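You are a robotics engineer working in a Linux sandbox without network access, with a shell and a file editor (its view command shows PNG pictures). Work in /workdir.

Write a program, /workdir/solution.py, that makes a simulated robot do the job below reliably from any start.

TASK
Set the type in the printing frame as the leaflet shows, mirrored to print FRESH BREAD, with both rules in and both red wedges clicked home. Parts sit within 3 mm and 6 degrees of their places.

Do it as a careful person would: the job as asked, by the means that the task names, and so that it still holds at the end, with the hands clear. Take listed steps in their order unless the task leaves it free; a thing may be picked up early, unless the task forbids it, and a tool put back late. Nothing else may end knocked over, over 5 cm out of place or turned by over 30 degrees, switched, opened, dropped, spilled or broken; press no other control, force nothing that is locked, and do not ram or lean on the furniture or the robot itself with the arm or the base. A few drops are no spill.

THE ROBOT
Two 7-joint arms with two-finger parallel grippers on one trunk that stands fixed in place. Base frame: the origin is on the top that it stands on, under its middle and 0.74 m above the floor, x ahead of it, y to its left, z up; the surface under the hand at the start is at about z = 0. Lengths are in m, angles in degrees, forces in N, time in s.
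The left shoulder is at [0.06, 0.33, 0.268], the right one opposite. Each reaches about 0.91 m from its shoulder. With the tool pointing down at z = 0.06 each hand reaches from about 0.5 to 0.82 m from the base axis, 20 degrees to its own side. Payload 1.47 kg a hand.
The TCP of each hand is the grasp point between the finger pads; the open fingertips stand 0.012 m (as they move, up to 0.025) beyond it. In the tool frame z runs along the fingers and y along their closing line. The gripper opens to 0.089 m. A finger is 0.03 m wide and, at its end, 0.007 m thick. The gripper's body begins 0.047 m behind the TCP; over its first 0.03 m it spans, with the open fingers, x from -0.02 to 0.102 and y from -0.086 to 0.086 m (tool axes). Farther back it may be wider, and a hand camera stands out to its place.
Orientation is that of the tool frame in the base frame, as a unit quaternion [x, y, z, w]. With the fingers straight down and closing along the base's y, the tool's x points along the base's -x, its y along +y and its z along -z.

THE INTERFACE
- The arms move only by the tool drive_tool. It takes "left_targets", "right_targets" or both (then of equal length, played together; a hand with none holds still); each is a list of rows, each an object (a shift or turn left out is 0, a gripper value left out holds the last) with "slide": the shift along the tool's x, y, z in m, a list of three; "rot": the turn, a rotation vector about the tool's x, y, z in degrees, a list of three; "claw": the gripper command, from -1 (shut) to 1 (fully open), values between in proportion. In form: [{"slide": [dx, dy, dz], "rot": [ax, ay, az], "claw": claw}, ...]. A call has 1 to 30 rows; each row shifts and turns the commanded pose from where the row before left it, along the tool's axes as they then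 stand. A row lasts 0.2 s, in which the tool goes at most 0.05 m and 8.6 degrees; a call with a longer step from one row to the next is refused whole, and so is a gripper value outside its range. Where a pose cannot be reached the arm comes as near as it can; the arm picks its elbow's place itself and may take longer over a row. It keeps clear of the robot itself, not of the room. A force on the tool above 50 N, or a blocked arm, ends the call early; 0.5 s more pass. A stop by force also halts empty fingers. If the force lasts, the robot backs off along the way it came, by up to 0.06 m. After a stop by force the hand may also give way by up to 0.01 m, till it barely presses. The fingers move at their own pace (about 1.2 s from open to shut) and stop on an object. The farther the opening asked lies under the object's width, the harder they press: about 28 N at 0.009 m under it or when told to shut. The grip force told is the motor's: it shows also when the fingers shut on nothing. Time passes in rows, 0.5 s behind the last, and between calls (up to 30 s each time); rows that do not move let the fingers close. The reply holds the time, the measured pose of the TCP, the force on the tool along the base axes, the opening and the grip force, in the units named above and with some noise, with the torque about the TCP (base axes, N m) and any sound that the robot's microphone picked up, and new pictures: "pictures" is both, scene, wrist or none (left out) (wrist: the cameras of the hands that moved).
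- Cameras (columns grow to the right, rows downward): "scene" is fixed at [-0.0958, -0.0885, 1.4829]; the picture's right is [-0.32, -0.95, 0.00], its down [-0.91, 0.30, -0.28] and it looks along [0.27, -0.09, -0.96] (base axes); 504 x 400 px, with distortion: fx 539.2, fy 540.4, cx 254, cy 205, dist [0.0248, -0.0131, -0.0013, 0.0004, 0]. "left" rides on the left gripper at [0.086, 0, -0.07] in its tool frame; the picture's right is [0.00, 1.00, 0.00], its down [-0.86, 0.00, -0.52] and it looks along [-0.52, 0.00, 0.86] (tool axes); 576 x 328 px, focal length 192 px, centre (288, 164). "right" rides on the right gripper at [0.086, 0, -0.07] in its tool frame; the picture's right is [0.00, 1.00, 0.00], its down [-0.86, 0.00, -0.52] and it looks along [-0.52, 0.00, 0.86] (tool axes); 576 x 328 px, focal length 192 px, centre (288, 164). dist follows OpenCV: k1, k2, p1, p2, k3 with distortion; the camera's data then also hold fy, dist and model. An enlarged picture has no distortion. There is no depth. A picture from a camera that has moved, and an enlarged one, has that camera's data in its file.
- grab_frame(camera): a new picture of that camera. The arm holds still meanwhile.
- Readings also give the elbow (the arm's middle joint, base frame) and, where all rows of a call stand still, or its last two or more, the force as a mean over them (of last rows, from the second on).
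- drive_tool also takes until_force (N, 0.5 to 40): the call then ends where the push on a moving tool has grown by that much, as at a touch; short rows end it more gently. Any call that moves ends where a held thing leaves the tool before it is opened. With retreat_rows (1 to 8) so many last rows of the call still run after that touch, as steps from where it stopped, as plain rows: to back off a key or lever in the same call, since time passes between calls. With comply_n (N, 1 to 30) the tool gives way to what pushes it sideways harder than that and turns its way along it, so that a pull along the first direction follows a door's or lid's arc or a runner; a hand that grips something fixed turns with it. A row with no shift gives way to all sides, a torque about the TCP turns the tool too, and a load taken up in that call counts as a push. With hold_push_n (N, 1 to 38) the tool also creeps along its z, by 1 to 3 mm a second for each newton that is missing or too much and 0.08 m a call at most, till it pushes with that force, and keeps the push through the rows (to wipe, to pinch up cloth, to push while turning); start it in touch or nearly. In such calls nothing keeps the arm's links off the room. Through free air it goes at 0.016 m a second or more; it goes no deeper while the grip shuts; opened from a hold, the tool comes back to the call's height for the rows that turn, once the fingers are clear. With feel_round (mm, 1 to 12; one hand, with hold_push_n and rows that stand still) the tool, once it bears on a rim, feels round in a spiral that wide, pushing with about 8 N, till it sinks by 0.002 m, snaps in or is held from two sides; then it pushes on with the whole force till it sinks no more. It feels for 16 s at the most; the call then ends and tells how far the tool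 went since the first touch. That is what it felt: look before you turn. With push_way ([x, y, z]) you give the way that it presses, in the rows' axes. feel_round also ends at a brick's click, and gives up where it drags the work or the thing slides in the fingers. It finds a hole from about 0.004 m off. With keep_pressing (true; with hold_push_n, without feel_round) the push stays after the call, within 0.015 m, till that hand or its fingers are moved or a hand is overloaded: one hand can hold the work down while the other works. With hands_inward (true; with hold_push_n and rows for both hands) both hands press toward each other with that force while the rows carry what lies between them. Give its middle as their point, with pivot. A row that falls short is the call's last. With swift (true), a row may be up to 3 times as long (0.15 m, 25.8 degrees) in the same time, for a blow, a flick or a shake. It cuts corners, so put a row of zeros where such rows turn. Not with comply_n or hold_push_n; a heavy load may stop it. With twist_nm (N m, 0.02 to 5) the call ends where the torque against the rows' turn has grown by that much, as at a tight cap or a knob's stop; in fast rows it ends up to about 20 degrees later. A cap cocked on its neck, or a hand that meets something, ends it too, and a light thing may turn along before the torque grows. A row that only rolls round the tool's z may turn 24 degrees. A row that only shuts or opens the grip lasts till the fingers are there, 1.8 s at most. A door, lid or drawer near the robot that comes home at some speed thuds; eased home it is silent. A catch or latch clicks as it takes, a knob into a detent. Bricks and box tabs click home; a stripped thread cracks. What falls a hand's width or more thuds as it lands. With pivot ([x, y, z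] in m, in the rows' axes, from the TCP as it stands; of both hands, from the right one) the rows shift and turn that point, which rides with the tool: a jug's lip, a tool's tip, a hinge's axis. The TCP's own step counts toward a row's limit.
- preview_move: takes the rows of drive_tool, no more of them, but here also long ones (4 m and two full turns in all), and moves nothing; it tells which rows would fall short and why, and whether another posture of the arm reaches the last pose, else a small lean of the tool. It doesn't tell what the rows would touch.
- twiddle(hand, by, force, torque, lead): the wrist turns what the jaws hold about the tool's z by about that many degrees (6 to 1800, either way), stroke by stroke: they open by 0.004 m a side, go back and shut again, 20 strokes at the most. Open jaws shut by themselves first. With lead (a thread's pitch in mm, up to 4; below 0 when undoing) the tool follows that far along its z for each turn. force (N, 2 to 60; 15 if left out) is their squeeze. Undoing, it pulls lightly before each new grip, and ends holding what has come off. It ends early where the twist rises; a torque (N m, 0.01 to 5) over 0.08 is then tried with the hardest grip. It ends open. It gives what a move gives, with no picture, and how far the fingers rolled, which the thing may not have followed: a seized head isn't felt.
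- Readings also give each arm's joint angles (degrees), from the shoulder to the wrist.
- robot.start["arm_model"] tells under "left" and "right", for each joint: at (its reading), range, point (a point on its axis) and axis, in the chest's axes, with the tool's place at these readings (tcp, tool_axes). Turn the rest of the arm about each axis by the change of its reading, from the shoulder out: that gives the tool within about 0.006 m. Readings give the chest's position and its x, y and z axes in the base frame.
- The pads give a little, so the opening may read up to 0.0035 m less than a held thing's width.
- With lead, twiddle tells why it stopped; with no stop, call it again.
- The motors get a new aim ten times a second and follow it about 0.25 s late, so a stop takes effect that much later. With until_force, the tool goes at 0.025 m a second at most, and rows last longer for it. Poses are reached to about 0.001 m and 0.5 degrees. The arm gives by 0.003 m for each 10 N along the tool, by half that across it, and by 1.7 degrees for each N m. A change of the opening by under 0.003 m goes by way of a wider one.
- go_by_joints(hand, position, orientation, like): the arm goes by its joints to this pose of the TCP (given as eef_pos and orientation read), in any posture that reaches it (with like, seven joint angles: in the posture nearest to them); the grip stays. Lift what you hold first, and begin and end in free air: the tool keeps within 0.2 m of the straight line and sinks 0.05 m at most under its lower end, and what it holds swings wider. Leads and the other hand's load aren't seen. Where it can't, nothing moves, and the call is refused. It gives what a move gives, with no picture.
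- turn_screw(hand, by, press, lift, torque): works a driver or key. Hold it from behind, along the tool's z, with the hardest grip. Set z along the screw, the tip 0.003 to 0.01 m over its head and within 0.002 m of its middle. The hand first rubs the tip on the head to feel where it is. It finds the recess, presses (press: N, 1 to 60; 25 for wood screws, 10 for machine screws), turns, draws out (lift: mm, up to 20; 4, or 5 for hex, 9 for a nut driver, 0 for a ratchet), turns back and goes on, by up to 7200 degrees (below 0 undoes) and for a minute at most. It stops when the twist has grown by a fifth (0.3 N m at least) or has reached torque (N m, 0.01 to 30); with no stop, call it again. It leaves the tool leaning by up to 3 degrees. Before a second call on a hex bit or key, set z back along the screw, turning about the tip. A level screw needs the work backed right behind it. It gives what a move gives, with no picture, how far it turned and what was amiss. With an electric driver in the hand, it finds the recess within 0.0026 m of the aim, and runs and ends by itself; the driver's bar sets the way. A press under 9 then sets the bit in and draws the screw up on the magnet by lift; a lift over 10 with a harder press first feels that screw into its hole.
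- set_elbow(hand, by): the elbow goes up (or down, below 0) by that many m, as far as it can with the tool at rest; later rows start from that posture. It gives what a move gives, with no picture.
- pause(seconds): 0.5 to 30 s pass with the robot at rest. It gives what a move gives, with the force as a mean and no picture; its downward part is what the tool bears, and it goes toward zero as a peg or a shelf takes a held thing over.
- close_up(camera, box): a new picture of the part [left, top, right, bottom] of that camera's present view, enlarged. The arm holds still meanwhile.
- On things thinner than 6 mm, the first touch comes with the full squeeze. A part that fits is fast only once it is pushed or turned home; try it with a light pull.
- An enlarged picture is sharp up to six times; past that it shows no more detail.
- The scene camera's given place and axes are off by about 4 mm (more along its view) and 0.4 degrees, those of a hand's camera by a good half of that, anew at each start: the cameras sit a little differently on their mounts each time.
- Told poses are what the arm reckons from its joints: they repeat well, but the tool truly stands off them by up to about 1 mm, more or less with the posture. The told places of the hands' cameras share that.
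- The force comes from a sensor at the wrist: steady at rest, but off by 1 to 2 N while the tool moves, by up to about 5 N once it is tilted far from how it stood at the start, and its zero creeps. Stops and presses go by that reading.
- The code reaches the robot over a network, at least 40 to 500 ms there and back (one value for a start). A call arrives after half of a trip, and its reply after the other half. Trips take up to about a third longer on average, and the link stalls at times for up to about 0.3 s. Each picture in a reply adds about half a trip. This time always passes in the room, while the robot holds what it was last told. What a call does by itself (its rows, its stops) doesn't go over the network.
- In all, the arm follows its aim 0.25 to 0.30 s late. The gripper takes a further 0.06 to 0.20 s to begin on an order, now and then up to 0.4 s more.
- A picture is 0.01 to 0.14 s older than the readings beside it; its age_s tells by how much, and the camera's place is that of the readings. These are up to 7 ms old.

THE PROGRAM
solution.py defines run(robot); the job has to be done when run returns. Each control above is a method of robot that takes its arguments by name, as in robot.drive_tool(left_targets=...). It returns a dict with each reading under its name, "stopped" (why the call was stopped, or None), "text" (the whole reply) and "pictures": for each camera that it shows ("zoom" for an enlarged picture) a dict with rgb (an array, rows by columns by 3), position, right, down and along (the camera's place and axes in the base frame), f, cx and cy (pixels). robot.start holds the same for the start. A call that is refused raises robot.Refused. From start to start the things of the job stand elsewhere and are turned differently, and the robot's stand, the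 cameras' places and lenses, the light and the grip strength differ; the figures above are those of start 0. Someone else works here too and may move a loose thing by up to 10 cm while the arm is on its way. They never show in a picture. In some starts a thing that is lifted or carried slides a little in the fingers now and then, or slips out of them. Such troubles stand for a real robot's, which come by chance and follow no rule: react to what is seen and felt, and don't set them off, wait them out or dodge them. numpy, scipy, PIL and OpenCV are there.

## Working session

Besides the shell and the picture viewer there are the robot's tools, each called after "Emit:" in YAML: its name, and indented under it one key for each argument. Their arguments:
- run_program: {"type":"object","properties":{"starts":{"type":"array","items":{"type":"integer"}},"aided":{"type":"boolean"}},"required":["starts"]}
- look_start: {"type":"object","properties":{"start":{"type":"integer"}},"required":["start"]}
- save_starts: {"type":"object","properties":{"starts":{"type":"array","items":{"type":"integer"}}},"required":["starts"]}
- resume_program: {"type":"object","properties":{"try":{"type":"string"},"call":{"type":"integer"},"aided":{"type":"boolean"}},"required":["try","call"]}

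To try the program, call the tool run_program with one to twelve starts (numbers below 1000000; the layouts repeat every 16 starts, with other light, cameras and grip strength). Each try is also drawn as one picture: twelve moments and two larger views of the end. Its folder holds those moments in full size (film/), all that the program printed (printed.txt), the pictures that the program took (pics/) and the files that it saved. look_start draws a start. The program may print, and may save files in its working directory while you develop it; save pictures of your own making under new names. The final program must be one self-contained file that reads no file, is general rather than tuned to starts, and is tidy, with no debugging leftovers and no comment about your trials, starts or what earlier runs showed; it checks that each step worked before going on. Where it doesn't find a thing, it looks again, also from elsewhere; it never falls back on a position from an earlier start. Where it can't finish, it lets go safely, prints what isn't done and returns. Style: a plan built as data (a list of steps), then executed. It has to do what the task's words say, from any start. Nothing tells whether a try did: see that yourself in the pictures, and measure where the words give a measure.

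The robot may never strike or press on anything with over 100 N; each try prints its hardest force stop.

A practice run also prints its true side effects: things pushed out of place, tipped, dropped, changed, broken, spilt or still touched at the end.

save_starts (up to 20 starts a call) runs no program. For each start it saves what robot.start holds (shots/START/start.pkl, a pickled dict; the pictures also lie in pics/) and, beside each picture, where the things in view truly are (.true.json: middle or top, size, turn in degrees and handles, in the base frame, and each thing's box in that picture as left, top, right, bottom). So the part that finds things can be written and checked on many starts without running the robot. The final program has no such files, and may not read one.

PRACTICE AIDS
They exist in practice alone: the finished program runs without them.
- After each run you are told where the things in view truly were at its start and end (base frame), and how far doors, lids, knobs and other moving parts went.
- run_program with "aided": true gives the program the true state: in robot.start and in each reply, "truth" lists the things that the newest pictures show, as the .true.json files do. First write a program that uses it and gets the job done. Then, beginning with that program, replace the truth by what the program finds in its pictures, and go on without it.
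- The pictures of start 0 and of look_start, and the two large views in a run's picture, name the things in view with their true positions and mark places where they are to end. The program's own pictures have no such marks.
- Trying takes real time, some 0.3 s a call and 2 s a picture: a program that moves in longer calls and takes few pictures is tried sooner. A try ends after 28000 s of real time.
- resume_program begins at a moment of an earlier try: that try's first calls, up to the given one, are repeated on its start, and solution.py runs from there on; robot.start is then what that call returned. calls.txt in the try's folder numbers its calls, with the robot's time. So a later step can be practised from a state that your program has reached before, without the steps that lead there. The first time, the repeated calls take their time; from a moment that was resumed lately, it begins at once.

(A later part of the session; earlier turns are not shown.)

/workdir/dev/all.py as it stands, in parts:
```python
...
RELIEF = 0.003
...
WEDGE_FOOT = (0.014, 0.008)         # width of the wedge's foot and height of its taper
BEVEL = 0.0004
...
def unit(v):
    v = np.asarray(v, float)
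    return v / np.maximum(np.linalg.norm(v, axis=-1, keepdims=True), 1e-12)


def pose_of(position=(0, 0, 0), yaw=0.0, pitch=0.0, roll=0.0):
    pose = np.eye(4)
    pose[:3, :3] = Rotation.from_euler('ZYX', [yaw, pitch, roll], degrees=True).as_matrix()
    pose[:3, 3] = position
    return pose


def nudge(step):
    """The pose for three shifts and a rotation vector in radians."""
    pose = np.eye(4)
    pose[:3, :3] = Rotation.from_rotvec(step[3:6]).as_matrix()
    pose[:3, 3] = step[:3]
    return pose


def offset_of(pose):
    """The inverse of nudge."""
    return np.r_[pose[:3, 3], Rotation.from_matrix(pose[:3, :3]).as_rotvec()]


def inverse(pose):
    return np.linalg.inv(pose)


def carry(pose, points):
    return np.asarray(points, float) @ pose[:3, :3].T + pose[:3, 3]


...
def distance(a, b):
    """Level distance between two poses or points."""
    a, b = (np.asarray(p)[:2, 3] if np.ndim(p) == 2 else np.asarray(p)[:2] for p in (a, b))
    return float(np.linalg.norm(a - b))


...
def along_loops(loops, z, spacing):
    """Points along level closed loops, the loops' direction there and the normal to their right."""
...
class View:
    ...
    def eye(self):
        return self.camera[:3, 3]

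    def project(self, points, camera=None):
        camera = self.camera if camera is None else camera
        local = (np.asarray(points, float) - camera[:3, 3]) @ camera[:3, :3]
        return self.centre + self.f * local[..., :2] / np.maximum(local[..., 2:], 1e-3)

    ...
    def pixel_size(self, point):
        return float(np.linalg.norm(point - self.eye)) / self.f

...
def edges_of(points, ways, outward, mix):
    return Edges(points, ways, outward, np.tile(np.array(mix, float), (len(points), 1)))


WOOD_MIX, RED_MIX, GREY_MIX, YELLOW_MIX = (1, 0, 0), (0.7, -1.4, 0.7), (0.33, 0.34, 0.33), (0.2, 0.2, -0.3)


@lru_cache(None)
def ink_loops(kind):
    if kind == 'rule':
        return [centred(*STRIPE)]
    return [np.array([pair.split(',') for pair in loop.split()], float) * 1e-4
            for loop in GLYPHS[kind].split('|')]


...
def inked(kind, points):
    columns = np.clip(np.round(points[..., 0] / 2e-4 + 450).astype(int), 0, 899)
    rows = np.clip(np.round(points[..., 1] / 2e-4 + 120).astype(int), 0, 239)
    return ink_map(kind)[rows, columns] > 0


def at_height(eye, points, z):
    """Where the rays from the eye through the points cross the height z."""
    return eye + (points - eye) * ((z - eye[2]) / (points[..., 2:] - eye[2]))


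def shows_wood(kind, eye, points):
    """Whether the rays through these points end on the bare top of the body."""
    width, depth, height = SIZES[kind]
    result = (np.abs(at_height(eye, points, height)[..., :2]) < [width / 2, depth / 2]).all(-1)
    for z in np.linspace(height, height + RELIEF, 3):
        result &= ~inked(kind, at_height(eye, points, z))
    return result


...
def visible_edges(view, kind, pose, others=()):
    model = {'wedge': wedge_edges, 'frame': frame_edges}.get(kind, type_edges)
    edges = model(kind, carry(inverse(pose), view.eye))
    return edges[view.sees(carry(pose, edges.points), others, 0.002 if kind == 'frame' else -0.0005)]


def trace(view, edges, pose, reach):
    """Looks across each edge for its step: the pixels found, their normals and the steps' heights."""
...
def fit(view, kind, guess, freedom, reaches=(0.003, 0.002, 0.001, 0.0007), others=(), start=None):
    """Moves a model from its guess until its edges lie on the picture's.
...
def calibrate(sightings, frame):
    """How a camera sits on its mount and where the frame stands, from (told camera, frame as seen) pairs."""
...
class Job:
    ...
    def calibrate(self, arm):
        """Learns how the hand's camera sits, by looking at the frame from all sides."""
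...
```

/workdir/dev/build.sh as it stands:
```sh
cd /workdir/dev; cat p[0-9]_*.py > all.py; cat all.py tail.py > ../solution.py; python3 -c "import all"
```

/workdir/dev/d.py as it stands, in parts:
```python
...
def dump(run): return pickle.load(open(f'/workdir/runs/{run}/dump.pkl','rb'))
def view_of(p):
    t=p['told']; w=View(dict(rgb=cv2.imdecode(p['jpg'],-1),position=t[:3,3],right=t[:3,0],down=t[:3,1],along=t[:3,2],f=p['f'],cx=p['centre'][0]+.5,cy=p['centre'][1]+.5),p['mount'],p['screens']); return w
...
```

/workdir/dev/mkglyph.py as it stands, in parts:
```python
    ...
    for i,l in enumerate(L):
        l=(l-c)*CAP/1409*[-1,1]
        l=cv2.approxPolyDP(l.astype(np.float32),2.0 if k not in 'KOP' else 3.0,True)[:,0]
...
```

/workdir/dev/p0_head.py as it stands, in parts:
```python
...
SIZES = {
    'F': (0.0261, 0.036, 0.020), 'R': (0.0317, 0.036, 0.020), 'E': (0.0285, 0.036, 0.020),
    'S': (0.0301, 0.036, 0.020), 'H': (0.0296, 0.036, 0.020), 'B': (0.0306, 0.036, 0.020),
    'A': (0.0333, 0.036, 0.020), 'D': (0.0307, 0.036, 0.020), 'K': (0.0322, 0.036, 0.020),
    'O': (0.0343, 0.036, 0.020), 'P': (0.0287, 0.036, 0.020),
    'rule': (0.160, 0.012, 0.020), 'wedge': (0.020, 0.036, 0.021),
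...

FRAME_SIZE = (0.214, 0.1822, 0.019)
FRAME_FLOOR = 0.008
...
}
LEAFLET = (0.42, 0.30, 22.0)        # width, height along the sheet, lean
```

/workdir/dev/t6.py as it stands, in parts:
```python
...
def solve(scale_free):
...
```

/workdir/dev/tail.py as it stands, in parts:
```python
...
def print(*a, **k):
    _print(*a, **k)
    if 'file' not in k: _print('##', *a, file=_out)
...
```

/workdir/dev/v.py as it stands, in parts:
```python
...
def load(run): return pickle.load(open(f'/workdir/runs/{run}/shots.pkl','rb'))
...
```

View /tmp/a.png

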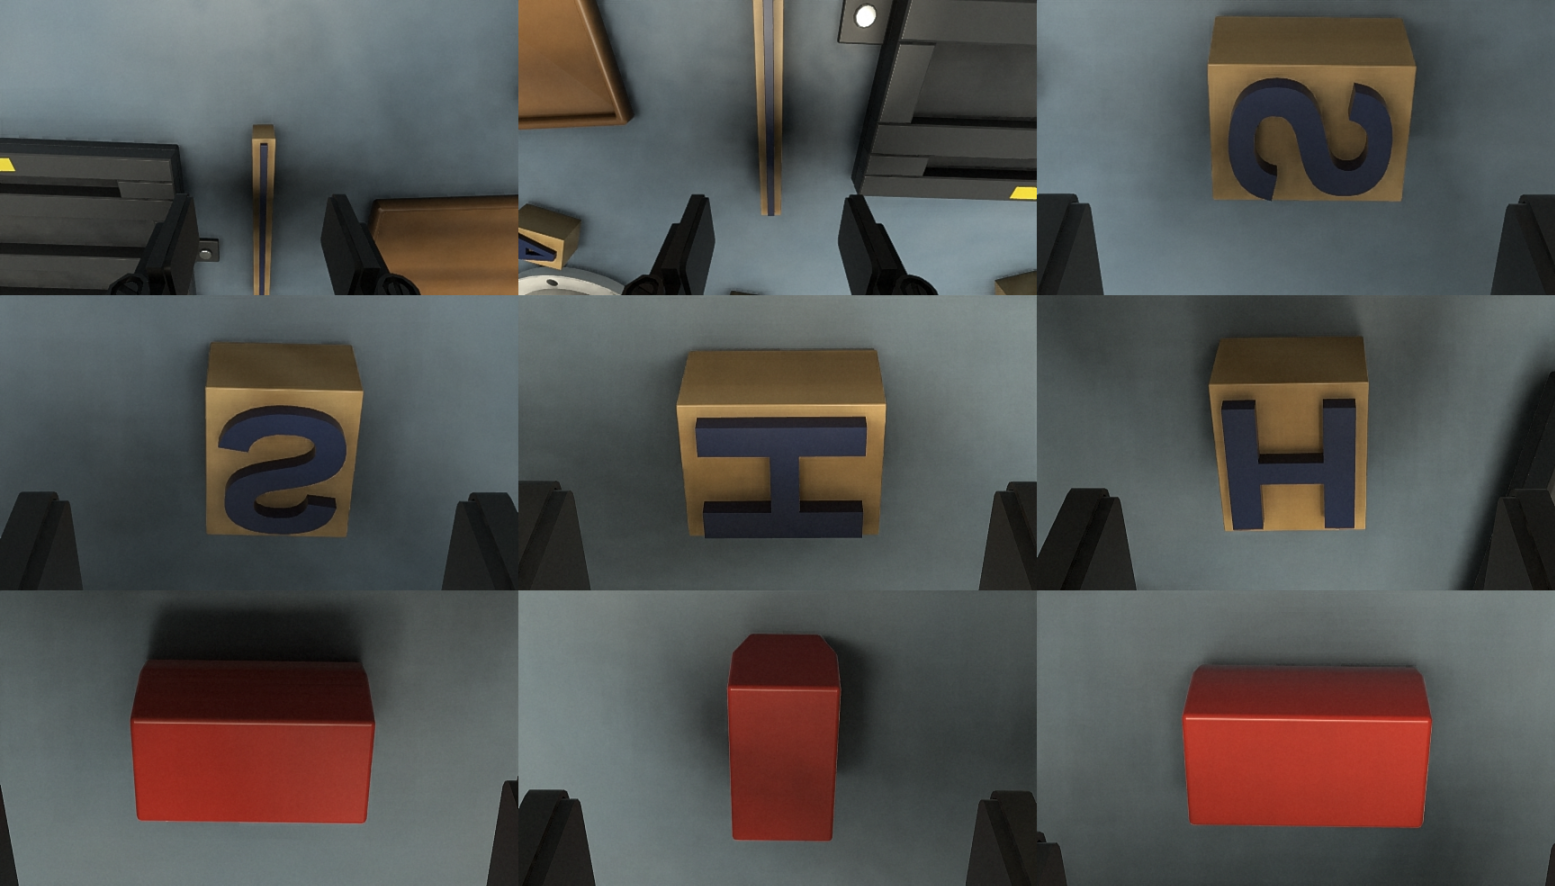

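```bash
cd /workdir/dev; python3 - <<'EOF'
s=open('p0_head.py').read()
a=s.index('FRAME_SIZE ='); b=s.index('LEAFLET =')
s=s[:a]+'''FRAME_SIZE = (0.2166, 0.1844, 0.019)
FRAME_FLOOR = 0.008
FRAME_BEVEL = (0.0007, 0.0016)      # how far it shows on the top and down a wall
FRAME_MARK = (-0.0201, 0.0201, -0.0892, -0.081)     # left, right, near, far
POCKETS = {
    'far rule': (-0.0753, 0.0874, 0.063, 0.0769),
    'far row': (-0.0870, 0.0835, 0.0081, 0.0466),
    'near row': (-0.0915, 0.0880, -0.0466, -0.0081),
    'near rule': (-0.0753, 0.0874, -0.0769, -0.063),
}
'''+s[b:]
open('p0_head.py','w').write(s)
EOF
sh build.sh; cat > t9.py <<'EOF'
from d import *
out=[]
for r in (3,4,7,9):
    D=dump('011_start%d'%r); frame=D['frame']; sight={}
    for n,p in enumerate(D['pics']):
        if p['who'][1] in('calibrate',) or any(f[2]==n and f[0]=='frame' for f in D['fits']):
            side=[f[1] for f in D['fits'] if f[2]==n]
            if not side: continue
            w=view_of(p); pose,s=fit(w,'frame',frame,(0.01,0.01,0.005,0.3,0.3,2),(0.004,0.002,0.001,0.001))
            sight.setdefault(side[0],[]).append((w.told,inverse(w.camera)@pose,p['mount']))
    mounts={}
    for side,s in sight.items():
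        m,f=calibrate([x[:2] for x in s],frame); mounts[s[0][2].tobytes()]=m
        print(r,side,offset_of(m)[:3]*1000,[round(offset_of(inverse(f)@t@m@x)[2]*1000,1) for t,x,_ in s])
    truth=[t for f in D['fits'] if f[0]=='truth' for t in f[1]]
    for f in D['fits']:
        if f[0]=='part':
            p=D['pics'][f[2]]; p['mount']=mounts[p['mount'].tobytes()]
            t=[t for t in truth if distance(t['centre'],f[3])<0.01 and 'tray' not in t['name']]
            if not t or t[0]['tilt']: continue
            t=t[0]; w=view_of(p); g=pose_of((*t['centre'][:2],t['foot_top_z'][0]),t['yaw'])
            pose,s=fit(w,f[1],g,(0.003,0.003,0.004,1,1,2))
            if s>0.4: out.append((r,f[1],p,g,pose,s))
pickle.dump(out,open('/tmp/parts.pkl','wb'))
for k in SIZES:
    a=np.array([np.r_[offset_of(inverse(o[3])@o[4])[:3]*1000,o[5]] for o in out if o[1]==k])
    if len(a): print(k,len(a),a.mean(0),a.std(0))
EOF
python3 t9.py
```

```text
3 left [-0.89 -1.45  1.46] [-0.2, -0.1, -0.1, 0.2, 0.0, 0.1]
3 right [-0.98  0.87  1.03] [0.0, -0.1, 0.1, -0.3, 0.1, 0.1]
4 left [-1.16 -1.47  0.74] [-0.2, 0.2, 0.2, -0.1, -0.1, 0.0]
4 right [-0.5   0.55 -1.06] [-0.2, 0.0, 0.2, 0.1, -0.3, 0.0]
7 left [-2.28 -1.24 -3.61] [0.2, 0.1, 0.0, 0.0, -0.1, -0.2]
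7 right [ 1.7  -1.4  -0.95] [0.1, 0.3, -0.2, 0.1, -0.0, -0.3]
9 left [-1.45 -1.59 -0.82] [-0.1, 0.1, -0.1, 0.1, -0.0, -0.0]
9 right [ 1.42  0.75 -3.12] [0.1, 0.1, -0.2, 0.1, -0.0, -0.1]
F 14 [-0.32 -0.27 -0.56  0.87] [0.36 0.79 0.6  0.08]
R 23 [-0.05  0.01 -0.68  0.88] [0.59 0.22 0.29 0.07]
E 17 [-0.36 -0.28 -1.19  0.83] [0.68 0.82 0.47 0.1 ]
S 14 [-0.26 -0.8  -1.84  0.7 ] [0.5  1.04 0.57 0.03]
H 15 [-0.06 -0.24 -0.96  0.83] [0.45 0.44 0.27 0.06]
B 13 [-0.04 -0.06 -0.84  0.88] [0.55 0.54 0.32 0.02]
A 8 [-0.36  0.62 -0.34  0.92] [0.62 0.4  0.3  0.07]
D 10 [-0.34  0.05 -1.03  0.83] [0.63 0.39 0.22 0.07]
K 12 [-0.4   0.35 -0.11  0.84] [0.77 0.72 0.39 0.06]
O 4 [ 0.35  0.7  -2.43  0.76] [0.19 1.71 1.04 0.07]
P 13 [ 0.04  0.21 -0.55  0.87] [0.39 0.53 0.33 0.05]
rule 14 [-0.16  0.23  2.74  0.99] [1.17 0.46 0.68 0.02]
wedge 19 [-0.19 -0.1  -1.71  0.97] [0.43 0.88 0.67 0.08]
```

```bash
cd /workdir/dev; python3 - <<'EOF'
s=open('p3_vision.py').read()
a=s.index('@lru_cache(None)\ndef type_outlines'); b=s.index('@lru_cache(None)\ndef frame_outlines')
s=s[:a]+'''def silhouette(tips, eye, mix):
    """The outline of the convex body with these corners, as seen from the eye."""
    middle = tips.mean(0)
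    ahead = unit(middle - eye)
    across = unit(np.cross(ahead, [0.3, 0.5, 0.1]))
    flat = (tips - eye) @ np.array([across, np.cross(ahead, across)]).T / ((tips - eye) @ ahead)[:, None]
    hull = tips[cv2.convexHull(flat.astype(np.float32), returnPoints=False)[:, 0]]
    points, ways = [], []
    for a, b in zip(hull, np.roll(hull, -1, 0)):
        count = min(40, int(np.linalg.norm(np.cross(b - a, ahead)) / 0.0015))
        points += [a + (b - a) * (i + 1) / (count + 1) for i in range(count)]
        ways += [unit(b - a)] * count
    points, ways = np.array(points), np.array(ways)
    outward = unit(np.cross(ways, points - eye))
    outward *= np.sign(((points - middle) * outward).sum(1))[:, None]
    return edges_of(points, ways, outward, mix)


@lru_cache(None)
def body_corners(kind):
    width, depth, height = SIZES[kind]
    if kind == 'wedge':
        section = [(WEDGE_FOOT[0], 0), (width, WEDGE_FOOT[1]), (width, height - BEVEL), (width - 2 * BEVEL, height)]
    else:
        section = [(width, 0), (width, height)]
    return np.array([[sx * w / 2, sy * depth / 2, z] for w, z in section for sx in (-1, 1) for sy in (-1, 1)])


@lru_cache(None)
def ink_outline(kind):
    return along_loops(ink_loops(kind), SIZES[kind][2], 0.003 if kind == 'rule' else 0.0018)


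def type_edges(kind, eye):
    """The border of the wood of a letter or rule, as seen from the eye."""
    points, ways, normals = ink_outline(kind)
    turned_away = ((eye - points) * normals).sum(1) < 0
    ink = edges_of(points + np.outer(turned_away, [0, 0, RELIEF]), ways, -normals, WOOD_MIX)
    body = silhouette(body_corners(kind), eye, WOOD_MIX)
    return (ink[shows_wood(kind, eye, ink.points - 0.0004 * ink.outward)
                & shows_wood(kind, eye, ink.points - 0.001 * ink.outward)]
            + body[~behind_ink(kind, eye, body.points) & ~behind_ink(kind, eye, body.points - 0.0007 * body.outward)])


def wedge_edges(kind, eye):
    return silhouette(body_corners(kind), eye, RED_MIX)


'''+s[b:]
a=s.index('def shows_wood'); b=s.index('def silhouette')
s=s[:a]+'''def behind_ink(kind, eye, points):
    """Whether the rays from the eye through these points meet the raised ink."""
    return np.any([inked(kind, at_height(eye, points, SIZES[kind][2] + z)) for z in np.linspace(0, RELIEF, 3)], 0)


def shows_wood(kind, eye, points):
    """Whether the rays from the eye through these points end on the bare top of the body."""
    width, depth, height = SIZES[kind]
    on_top = (np.abs(at_height(eye, points, height)[..., :2]) < [width / 2, depth / 2]).all(-1)
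    return on_top & ~behind_ink(kind, eye, points)


'''+s[b:]
s=s.replace("WOOD_MIX, RED_MIX, GREY_MIX, YELLOW_MIX = (1, 0, 0),","WOOD_MIX, RED_MIX, GREY_MIX, YELLOW_MIX = (1, 0, -0.5),")
open('p3_vision.py','w').write(s)
EOF
sh build.sh; cat > t10.py <<'EOF'
from d import *
import all as M
O=pickle.load(open('/tmp/parts.pkl','rb'))
def design(kind,e):
    p=e.points; h=SIZES[kind][2]; Z=np.zeros_like(p); out={}
    if kind=='wedge':
        w,d,_=SIZES[kind]
        f=np.clip(1-p[:,2]/WEDGE_FOOT[1],0,1)
        out['w']=np.c_[p[:,0]/w*(1-f),Z[:,:2]]; out['foot']=np.c_[p[:,0]/WEDGE_FOOT[0]*f,Z[:,:2]]
        out['d']=np.c_[Z[:,0],p[:,1]/d,Z[:,0]]; out['h']=np.c_[Z[:,:2],np.clip((p[:,2]-WEDGE_FOOT[1])/(h-WEDGE_FOOT[1]),0,1)]
        out['th']=np.c_[Z[:,:2],np.interp(p[:,2],[0,WEDGE_FOOT[1],h],[0,1,0])]
        return out
    w,d,_=SIZES[kind]
    body=((np.abs(p[:,0])>w/2-1e-6)|(np.abs(p[:,1])>d/2-1e-6))[:,None]; ink=~body
    out['w']=np.c_[p[:,0]/w,Z[:,:2]]*body; out['d']=np.c_[Z[:,0],p[:,1]/d,Z[:,0]]*body
    out['h']=np.c_[Z[:,:2],np.minimum(p[:,2]/h,1)]; out['relief']=np.c_[Z[:,:2],p[:,2]>h+0.001]
    gw,gd=np.ptp(np.vstack(ink_loops(kind)),axis=0)
    out['gw']=np.c_[p[:,0]/gw,Z[:,:2]]*ink; out['gd']=np.c_[Z[:,0],p[:,1]/gd,Z[:,0]]*ink
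    out['ox']=(Z+[1,0,0])*ink; out['oy']=(Z+[0,1,0])*ink
    if kind!='rule': out['grow']=-e.outward*ink
    return out
for kind in SIZES:
    N=0;b=0;res=[]
    for r,k,p,g,pose,s in O:
        if k!=kind: continue
        w=view_of(p); pose,s=fit(w,k,g,(0.003,0.003,0.003,0.3,0.3,2),start=pose)
        res.append(np.r_[(pose[2,3]-g[2,3])*1000,s])
        e=visible_edges(w,k,pose); found,normals,h=trace(w,e,pose,0.001); size=w.pixel_size(pose[:3,3])
        f=lambda pose,pts:((w.project(carry(pose,pts))-found)*normals).sum(1)*size*1000
        m=f(pose,e.points); des=design(k,e); names=list(des)
        Jp=np.column_stack([(f(pose@nudge(np.eye(6)[i]*1e-6),e.points)-m)/1e-3 for i in range(6)]+[np.ones(len(m))])
        Jq=np.column_stack([(f(pose,e.points+1e-6*des[n])-m)/1e-3 for n in names])
        W=np.clip(h/8,0,1)/(1+(m/0.3)**2)/0.25**2
        d0=offset_of(inverse(g)@pose)*1000; pri=np.array([3,3,0.25,3,3,30,0.02])**-2.
        A=np.c_[Jp,Jq]; H=A.T@(A*W[:,None]); H[:7,:7]+=np.diag(pri); gr=A.T@(W*m); gr[:6]+=pri[:6]*d0
        K=H[7:,:7]@np.linalg.inv(H[:7,:7]); N=N+H[7:,7:]-K@H[:7,7:]; b=b+gr[7:]-K@gr[:7]
    N=N+np.eye(len(names))*0.2; x=-np.linalg.solve(N,b)
    extra='' if kind=='wedge' else np.ptp(np.vstack(ink_loops(kind)),axis=0)*1000
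    print(kind,np.mean(res,0),np.std(res,0),SIZES[kind][0],extra,' '.join('%s %.2f'%a for a in zip(names,x)))
EOF
python3 t10.py
```

```text
F [-1.49  0.91] [0.37 0.11] 0.0261 [22.2 30. ] w 0.34 d 0.07 h -0.97 relief 0.45 gw -0.55 gd -0.67 ox -0.03 oy 0.02 grow -0.05
R [-1.59  0.94] [0.31 0.07] 0.0317 [27.6 30. ] w 0.11 d 0.13 h -0.97 relief 0.43 gw -0.64 gd -0.61 ox -0.01 oy -0.02 grow -0.03
E [-1.88  0.91] [0.46 0.07] 0.0285 [24.4 30. ] w 0.19 d 0.11 h -0.97 relief 0.45 gw -0.56 gd -0.62 ox 0.01 oy -0.00 grow -0.05
S [-3.44  0.82] [0.57 0.11] 0.0301 [26.1 30.8] w -0.37 d 0.14 h -0.97 relief 0.40 gw -1.18 gd -1.58 ox 0.01 oy -0.02 grow -0.04
H [-1.38  0.96] [0.55 0.08] 0.0296 [25.6 30. ] w 0.21 d 0.13 h -0.93 relief 0.39 gw -0.58 gd -0.67 ox -0.02 oy -0.00 grow -0.03
B [-1.64  0.94] [0.25 0.08] 0.0306 [26.6 30. ] w 0.22 d 0.10 h -0.98 relief 0.46 gw -0.59 gd -0.60 ox -0.01 oy 0.01 grow -0.06
A [-1.56  0.9 ] [0.26 0.12] 0.0333 [29.2 30. ] w -0.01 d 0.08 h -0.92 relief 0.41 gw -0.81 gd -0.85 ox -0.01 oy -0.03 grow -0.01
D [-1.7   0.96] [0.37 0.06] 0.0307 [26.8 30. ] w 0.22 d 0.16 h -0.99 relief 0.51 gw -0.62 gd -0.56 ox -0.04 oy 0.02 grow -0.08
K [-1.63  0.89] [0.27 0.09] 0.0322 [28.2 30. ] w 0.05 d 0.08 h -0.95 relief 0.41 gw -0.82 gd -0.82 ox 0.00 oy -0.01 grow -0.02
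O [-3.67  0.79] [0.5  0.09] 0.0343 [30.2 30.8] w -0.86 d 0.05 h -0.85 relief 0.19 gw -1.27 gd -1.31 ox -0.01 oy -0.00 grow 0.01
P [-1.48  0.9 ] [0.22 0.09] 0.0287 [24.6 30. ] w 0.19 d 0.03 h -0.96 relief 0.42 gw -0.48 gd -0.48 ox -0.06 oy -0.05 grow -0.00
rule [-0.48  0.86] [0.33 0.12] 0.16 [156.   4.] w 0.69 d 0.15 h -1.15 relief -0.02 gw 1.28 gd 0.03 ox 0.04 oy 0.00
wedge [-1.74  0.98] [0.61 0.07] 0.02  w -0.13 foot 0.05 d -0.37 h -0.37 th 0.77
```

```bash
cd /workdir/dev; sed -i 's|l=(l-c)\*CAP/1409\*\[-1,1\]|l=(l-c)*CAP/np.ptp(a[:,1])*[-1,1]|' mkglyph.py; python3 mkglyph.py 293; python3 - <<'EOF'
s=open('p0_head.py').read()
a=s.index('SIZES ='); b=s.index('FRAME_SIZE =')
s=s[:a]+'''LETTER_WIDTHS = {'F': 0.0264, 'R': 0.0317, 'E': 0.0286, 'S': 0.0297, 'H': 0.0297, 'B': 0.0307,
                 'A': 0.0332, 'D': 0.0308, 'K': 0.0322, 'O': 0.0335, 'P': 0.0288}
SIZES = {letter: (width, 0.036, 0.019) for letter, width in LETTER_WIDTHS.items()}
SIZES.update(rule=(0.1604, 0.012, 0.019), wedge=(0.0199, 0.0357, 0.0207))
RELIEF = 0.0034
STRIPE = (0.157, 0.004)             # the ink of a rule
WEDGE_FOOT = (0.014, 0.0087)        # width of the wedge's foot and height of its taper
BEVEL = 0.0004

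'''+s[b:]
open('p0_head.py','w').write(s)
EOF
sh build.sh; python3 t10.py
```

```text
F [0.16 0.95] [0.2  0.07] 0.0264 [21.6 29.2] w 0.08 d 0.10 h -0.03 relief 0.06 gw -0.04 gd 0.00 ox -0.01 oy 0.03 grow -0.01
R [0.32 0.95] [0.25 0.07] 0.0317 [27.  29.2] w 0.14 d 0.16 h -0.00 relief 0.04 gw -0.01 gd 0.16 ox -0.02 oy -0.01 grow -0.03
E [0.29 0.92] [0.24 0.07] 0.0286 [23.8 29.2] w 0.14 d 0.15 h -0.02 relief 0.08 gw 0.03 gd 0.09 ox 0.01 oy 0.00 grow -0.03
S [0.23 0.94] [0.2 0.1] 0.0297 [24.7 29.2] w 0.05 d 0.17 h 0.01 relief 0.00 gw 0.12 gd 0.03 ox 0.01 oy 0.01 grow -0.02
H [0.32 0.97] [0.23 0.08] 0.0297 [25.  29.2] w 0.14 d 0.16 h 0.03 relief 0.01 gw -0.04 gd 0.06 ox -0.01 oy 0.02 grow -0.01
B [0.22 0.95] [0.23 0.09] 0.0307 [26.  29.2] w 0.14 d 0.13 h -0.02 relief 0.05 gw -0.05 gd 0.10 ox -0.02 oy 0.01 grow -0.03
A [0.13 0.91] [0.22 0.13] 0.0332 [28.6 29.2] w 0.12 d 0.12 h 0.01 relief 0.03 gw -0.20 gd -0.04 ox -0.02 oy 0.00 grow -0.02
D [0.23 1.  ] [0.19 0.  ] 0.0308 [26.2 29.2] w 0.13 d 0.17 h -0.01 relief 0.09 gw 0.01 gd 0.16 ox -0.04 oy 0.03 grow -0.07
K [0.03 0.89] [0.15 0.1 ] 0.0322 [27.6 29.2] w 0.09 d 0.12 h -0.00 relief 0.05 gw -0.15 gd 0.02 ox -0.01 oy -0.01 grow -0.04
O [0.5  0.93] [0.21 0.05] 0.0335 [28.8 29.2] w 0.03 d 0.16 h 0.04 relief -0.08 gw 0.29 gd 0.31 ox -0.02 oy 0.02 grow -0.02
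P [0.22 0.92] [0.15 0.1 ] 0.0288 [24.1 29.2] w 0.14 d 0.08 h -0.04 relief 0.12 gw 0.07 gd 0.23 ox -0.08 oy -0.05 grow -0.05
rule [0.25 0.88] [0.33 0.12] 0.1604 [157.   4.] w 0.87 d 0.20 h -0.58 relief -0.32 gw 1.02 gd 0.04 ox 0.04 oy 0.00
wedge [-0.39  0.98] [0.48 0.07] 0.0199  w -0.03 foot 0.08 d -0.08 h -0.06 th 0.10
```

```bash
cd /workdir/dev && cat build.sh && wc -l p*.py tail.py && cat p0_head.py && cat p2_geom.py
```

```text
cd /workdir/dev; cat p[0-9]_*.py > all.py; cat all.py tail.py > ../solution.py; python3 -c "import all"
   38 p0_head.py
   36 p1_glyphs.py
  159 p2_geom.py
  424 p3_vision.py
  133 p4_arm.py
   96 p5_table.py
  439 p6_job.py
   48 p7_plan.py
   83 tail.py
 1456 total
"""Sets FRESH BREAD in the printing frame, as the leaflet shows.

Poses are 4 x 4 matrices in the base frame; lengths are in m and angles in degrees. A part's own
frame stands at the middle of its foot, with x along the row (to the right) and y up the letter.
"""
from dataclasses import dataclass
from functools import lru_cache
from itertools import islice, product
from typing import Callable

import cv2
import numpy as np
from scipy.optimize import least_squares
from scipy.spatial.transform import Rotation

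# ---------------------------------------------------------------- the things of the job

# Width, depth and height of each body; the ink of letters and rules stands RELIEF above it.
LETTER_WIDTHS = {'F': 0.0264, 'R': 0.0317, 'E': 0.0286, 'S': 0.0297, 'H': 0.0297, 'B': 0.0307,
                 'A': 0.0332, 'D': 0.0308, 'K': 0.0322, 'O': 0.0335, 'P': 0.0288}
SIZES = {letter: (width, 0.036, 0.019) for letter, width in LETTER_WIDTHS.items()}
SIZES.update(rule=(0.1604, 0.012, 0.019), wedge=(0.0199, 0.0357, 0.0207))
RELIEF = 0.0034
STRIPE = (0.157, 0.004)             # the ink of a rule
WEDGE_FOOT = (0.014, 0.0087)        # width of the wedge's foot and height of its taper
BEVEL = 0.0004

FRAME_SIZE = (0.2166, 0.1844, 0.019)
FRAME_FLOOR = 0.008
FRAME_BEVEL = (0.0007, 0.0016)      # how far it shows on the top and down a wall
FRAME_MARK = (-0.0201, 0.0201, -0.0892, -0.081)     # left, right, near, far
POCKETS = {
    'far rule': (-0.0753, 0.0874, 0.063, 0.0769),
    'far row': (-0.0870, 0.0835, 0.0081, 0.0466),
    'near row': (-0.0915, 0.0880, -0.0466, -0.0081),
    'near rule': (-0.0753, 0.0874, -0.0769, -0.063),
}
LEAFLET = (0.42, 0.30, 22.0)        # width, height along the sheet, lean

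# ---------------------------------------------------------------- geometry


def wrap(angle):
    return (angle + 180) % 360 - 180


def unit(v):
    v = np.asarray(v, float)
    return v / np.maximum(np.linalg.norm(v, axis=-1, keepdims=True), 1e-12)


def pose_of(position=(0, 0, 0), yaw=0.0, pitch=0.0, roll=0.0):
    pose = np.eye(4)
    pose[:3, :3] = Rotation.from_euler('ZYX', [yaw, pitch, roll], degrees=True).as_matrix()
    pose[:3, 3] = position
    return pose


def nudge(step):
    """The pose for three shifts and a rotation vector in radians."""
    pose = np.eye(4)
    pose[:3, :3] = Rotation.from_rotvec(step[3:6]).as_matrix()
    pose[:3, 3] = step[:3]
    return pose


def offset_of(pose):
    """The inverse of nudge."""
    return np.r_[pose[:3, 3], Rotation.from_matrix(pose[:3, :3]).as_rotvec()]


def inverse(pose):
    return np.linalg.inv(pose)


def carry(pose, points):
    return np.asarray(points, float) @ pose[:3, :3].T + pose[:3, 3]


def shifted(pose, shift):
    """The pose moved along the base axes."""
    return pose_of(shift) @ pose


def yaw_of(pose):
    return np.degrees(np.arctan2(-pose[0, 1], pose[1, 1]))


def tilt_of(pose):
    return np.degrees(np.arccos(np.clip(pose[2, 2], -1, 1)))


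def distance(a, b):
    """Level distance between two poses or points."""
    a, b = (np.asarray(p)[:2, 3] if np.ndim(p) == 2 else np.asarray(p)[:2] for p in (a, b))
    return float(np.linalg.norm(a - b))


def box(pose, low, high):
    """A box as a pose at its middle and half its sizes."""
    low, high = np.asarray(low, float), np.asarray(high, float)
    middle = pose.copy()
    middle[:3, 3] = carry(pose, (low + high) / 2)
    return middle, np.abs(high - low) / 2


def corners(a_box):
    return carry(a_box[0], np.array(list(product((-1, 1), repeat=3))) * a_box[1])


def hidden(eye, points, boxes, margin=0.0):
    """Which points lie behind any of the boxes, seen from the eye."""
    result = np.zeros(len(points), bool)
    for middle, half in boxes:
        start = (eye - middle[:3, 3]) @ middle[:3, :3]
        way = (points - eye) @ middle[:3, :3] + 1e-12
        a, b = (-half - margin - start) / way, (half + margin - start) / way
        enter, leave = np.minimum(a, b).max(1), np.maximum(a, b).min(1)
        result |= (enter < leave) & (enter < 1) & (leave > 0)
    return result


def clearance(boxes, others):
    """The least gap between two sets of boxes, along separating axes; below 0 where they meet."""
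    if not boxes or not others:
        return 1.0
    (a, ha), (b, hb) = (map(np.array, zip(*group)) for group in (boxes, others))
    ua, ub = np.broadcast_arrays(a[:, None, :3, :3].swapaxes(2, 3), b[None, :, :3, :3].swapaxes(2, 3))
    crossed = np.cross(ua[:, :, :, None], ub[:, :, None]).reshape(len(a), len(b), 9, 3)
    axes = unit(np.concatenate([ua, ub, crossed + 1e-9], 2))
    apart = np.abs(np.einsum('ijkx,ijx->ijk', axes, a[:, None, :3, 3] - b[None, :, :3, 3]))
    reach_a = (np.abs(axes @ ua.swapaxes(2, 3)) * ha[:, None, None]).sum(3)
    reach_b = (np.abs(axes @ ub.swapaxes(2, 3)) * hb[None, :, None]).sum(3)
    return float((apart - reach_a - reach_b).max(2).min())


def rectangle(left, right, near, far):
    return np.array([[left, near], [right, near], [right, far], [left, far]])


def centred(width, depth):
    return rectangle(-width / 2, width / 2, -depth / 2, depth / 2)


def along_loops(loops, z, spacing):
    """Points along level closed loops, the loops' direction there and the normal to their right."""
    points, ways = [], []
    for loop in loops:
        for a, b in zip(loop, np.roll(loop, -1, 0)):
            count = max(1, int(np.linalg.norm(b - a) / spacing))
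            for t in (np.arange(count) + 1) / (count + 1):
                points.append(np.r_[a + t * (b - a), z])
                ways.append(np.r_[unit(b - a), 0])
    ways = np.array(ways)
    return np.array(points), ways, np.cross(ways, [0, 0, 1])


def fingertip(opening):
    """How far the fingertips stand beyond the TCP."""
    return float(np.interp(opening, [0, 0.011, 0.022, 0.036, 0.047, 0.058, 0.089],
                           [0.0242, 0.025, 0.025, 0.0244, 0.0232, 0.0212, 0.012]))


def finger_boxes(tool, opening):
    tip, inner = fingertip(opening), opening / 2
    sections = [(0.012, inner, inner + 0.007, tip - 0.004, tip),
                (0.015, inner, inner + 0.007, tip - 0.017, tip - 0.004),
                (0.015, inner, inner + 0.012, tip - 0.036, tip - 0.017),
                (0.016, inner, inner + 0.026, tip - 0.052, tip - 0.036),
                (0.020, 0.02, inner + 0.042, -0.085, tip - 0.052)]
    return [box(tool, (-x, side * y0, z0), (x, side * y1, z1))
            for x, y0, y1, z0, z1 in sections for side in (-1, 1)]


def palm_box(tool):
    return box(tool, (-0.04, -0.055, -0.25), (0.04, 0.055, -0.066))


def gripper_boxes(tool, opening):
    camera = box(tool, (0.04, -0.026, -0.12), (0.104, 0.026, -0.05))
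    return finger_boxes(tool, opening) + [palm_box(tool), camera]


def part_box(kind, pose):
    width, depth, height = SIZES[kind]
    top = height + (0 if kind == 'wedge' else RELIEF)
    return box(pose, (-width / 2, -depth / 2, 0), (width / 2, depth / 2, top))


def frame_box(frame):
    width, depth, height = FRAME_SIZE
    return box(frame, (-width / 2, -depth / 2, 0), (width / 2, depth / 2, height))


def leaflet_box(foot):
    width, height, lean = LEAFLET
    return box(foot @ pose_of(roll=-lean), (-width / 2 - 0.015, -0.005, 0), (width / 2 + 0.015, 0.14, height))
```

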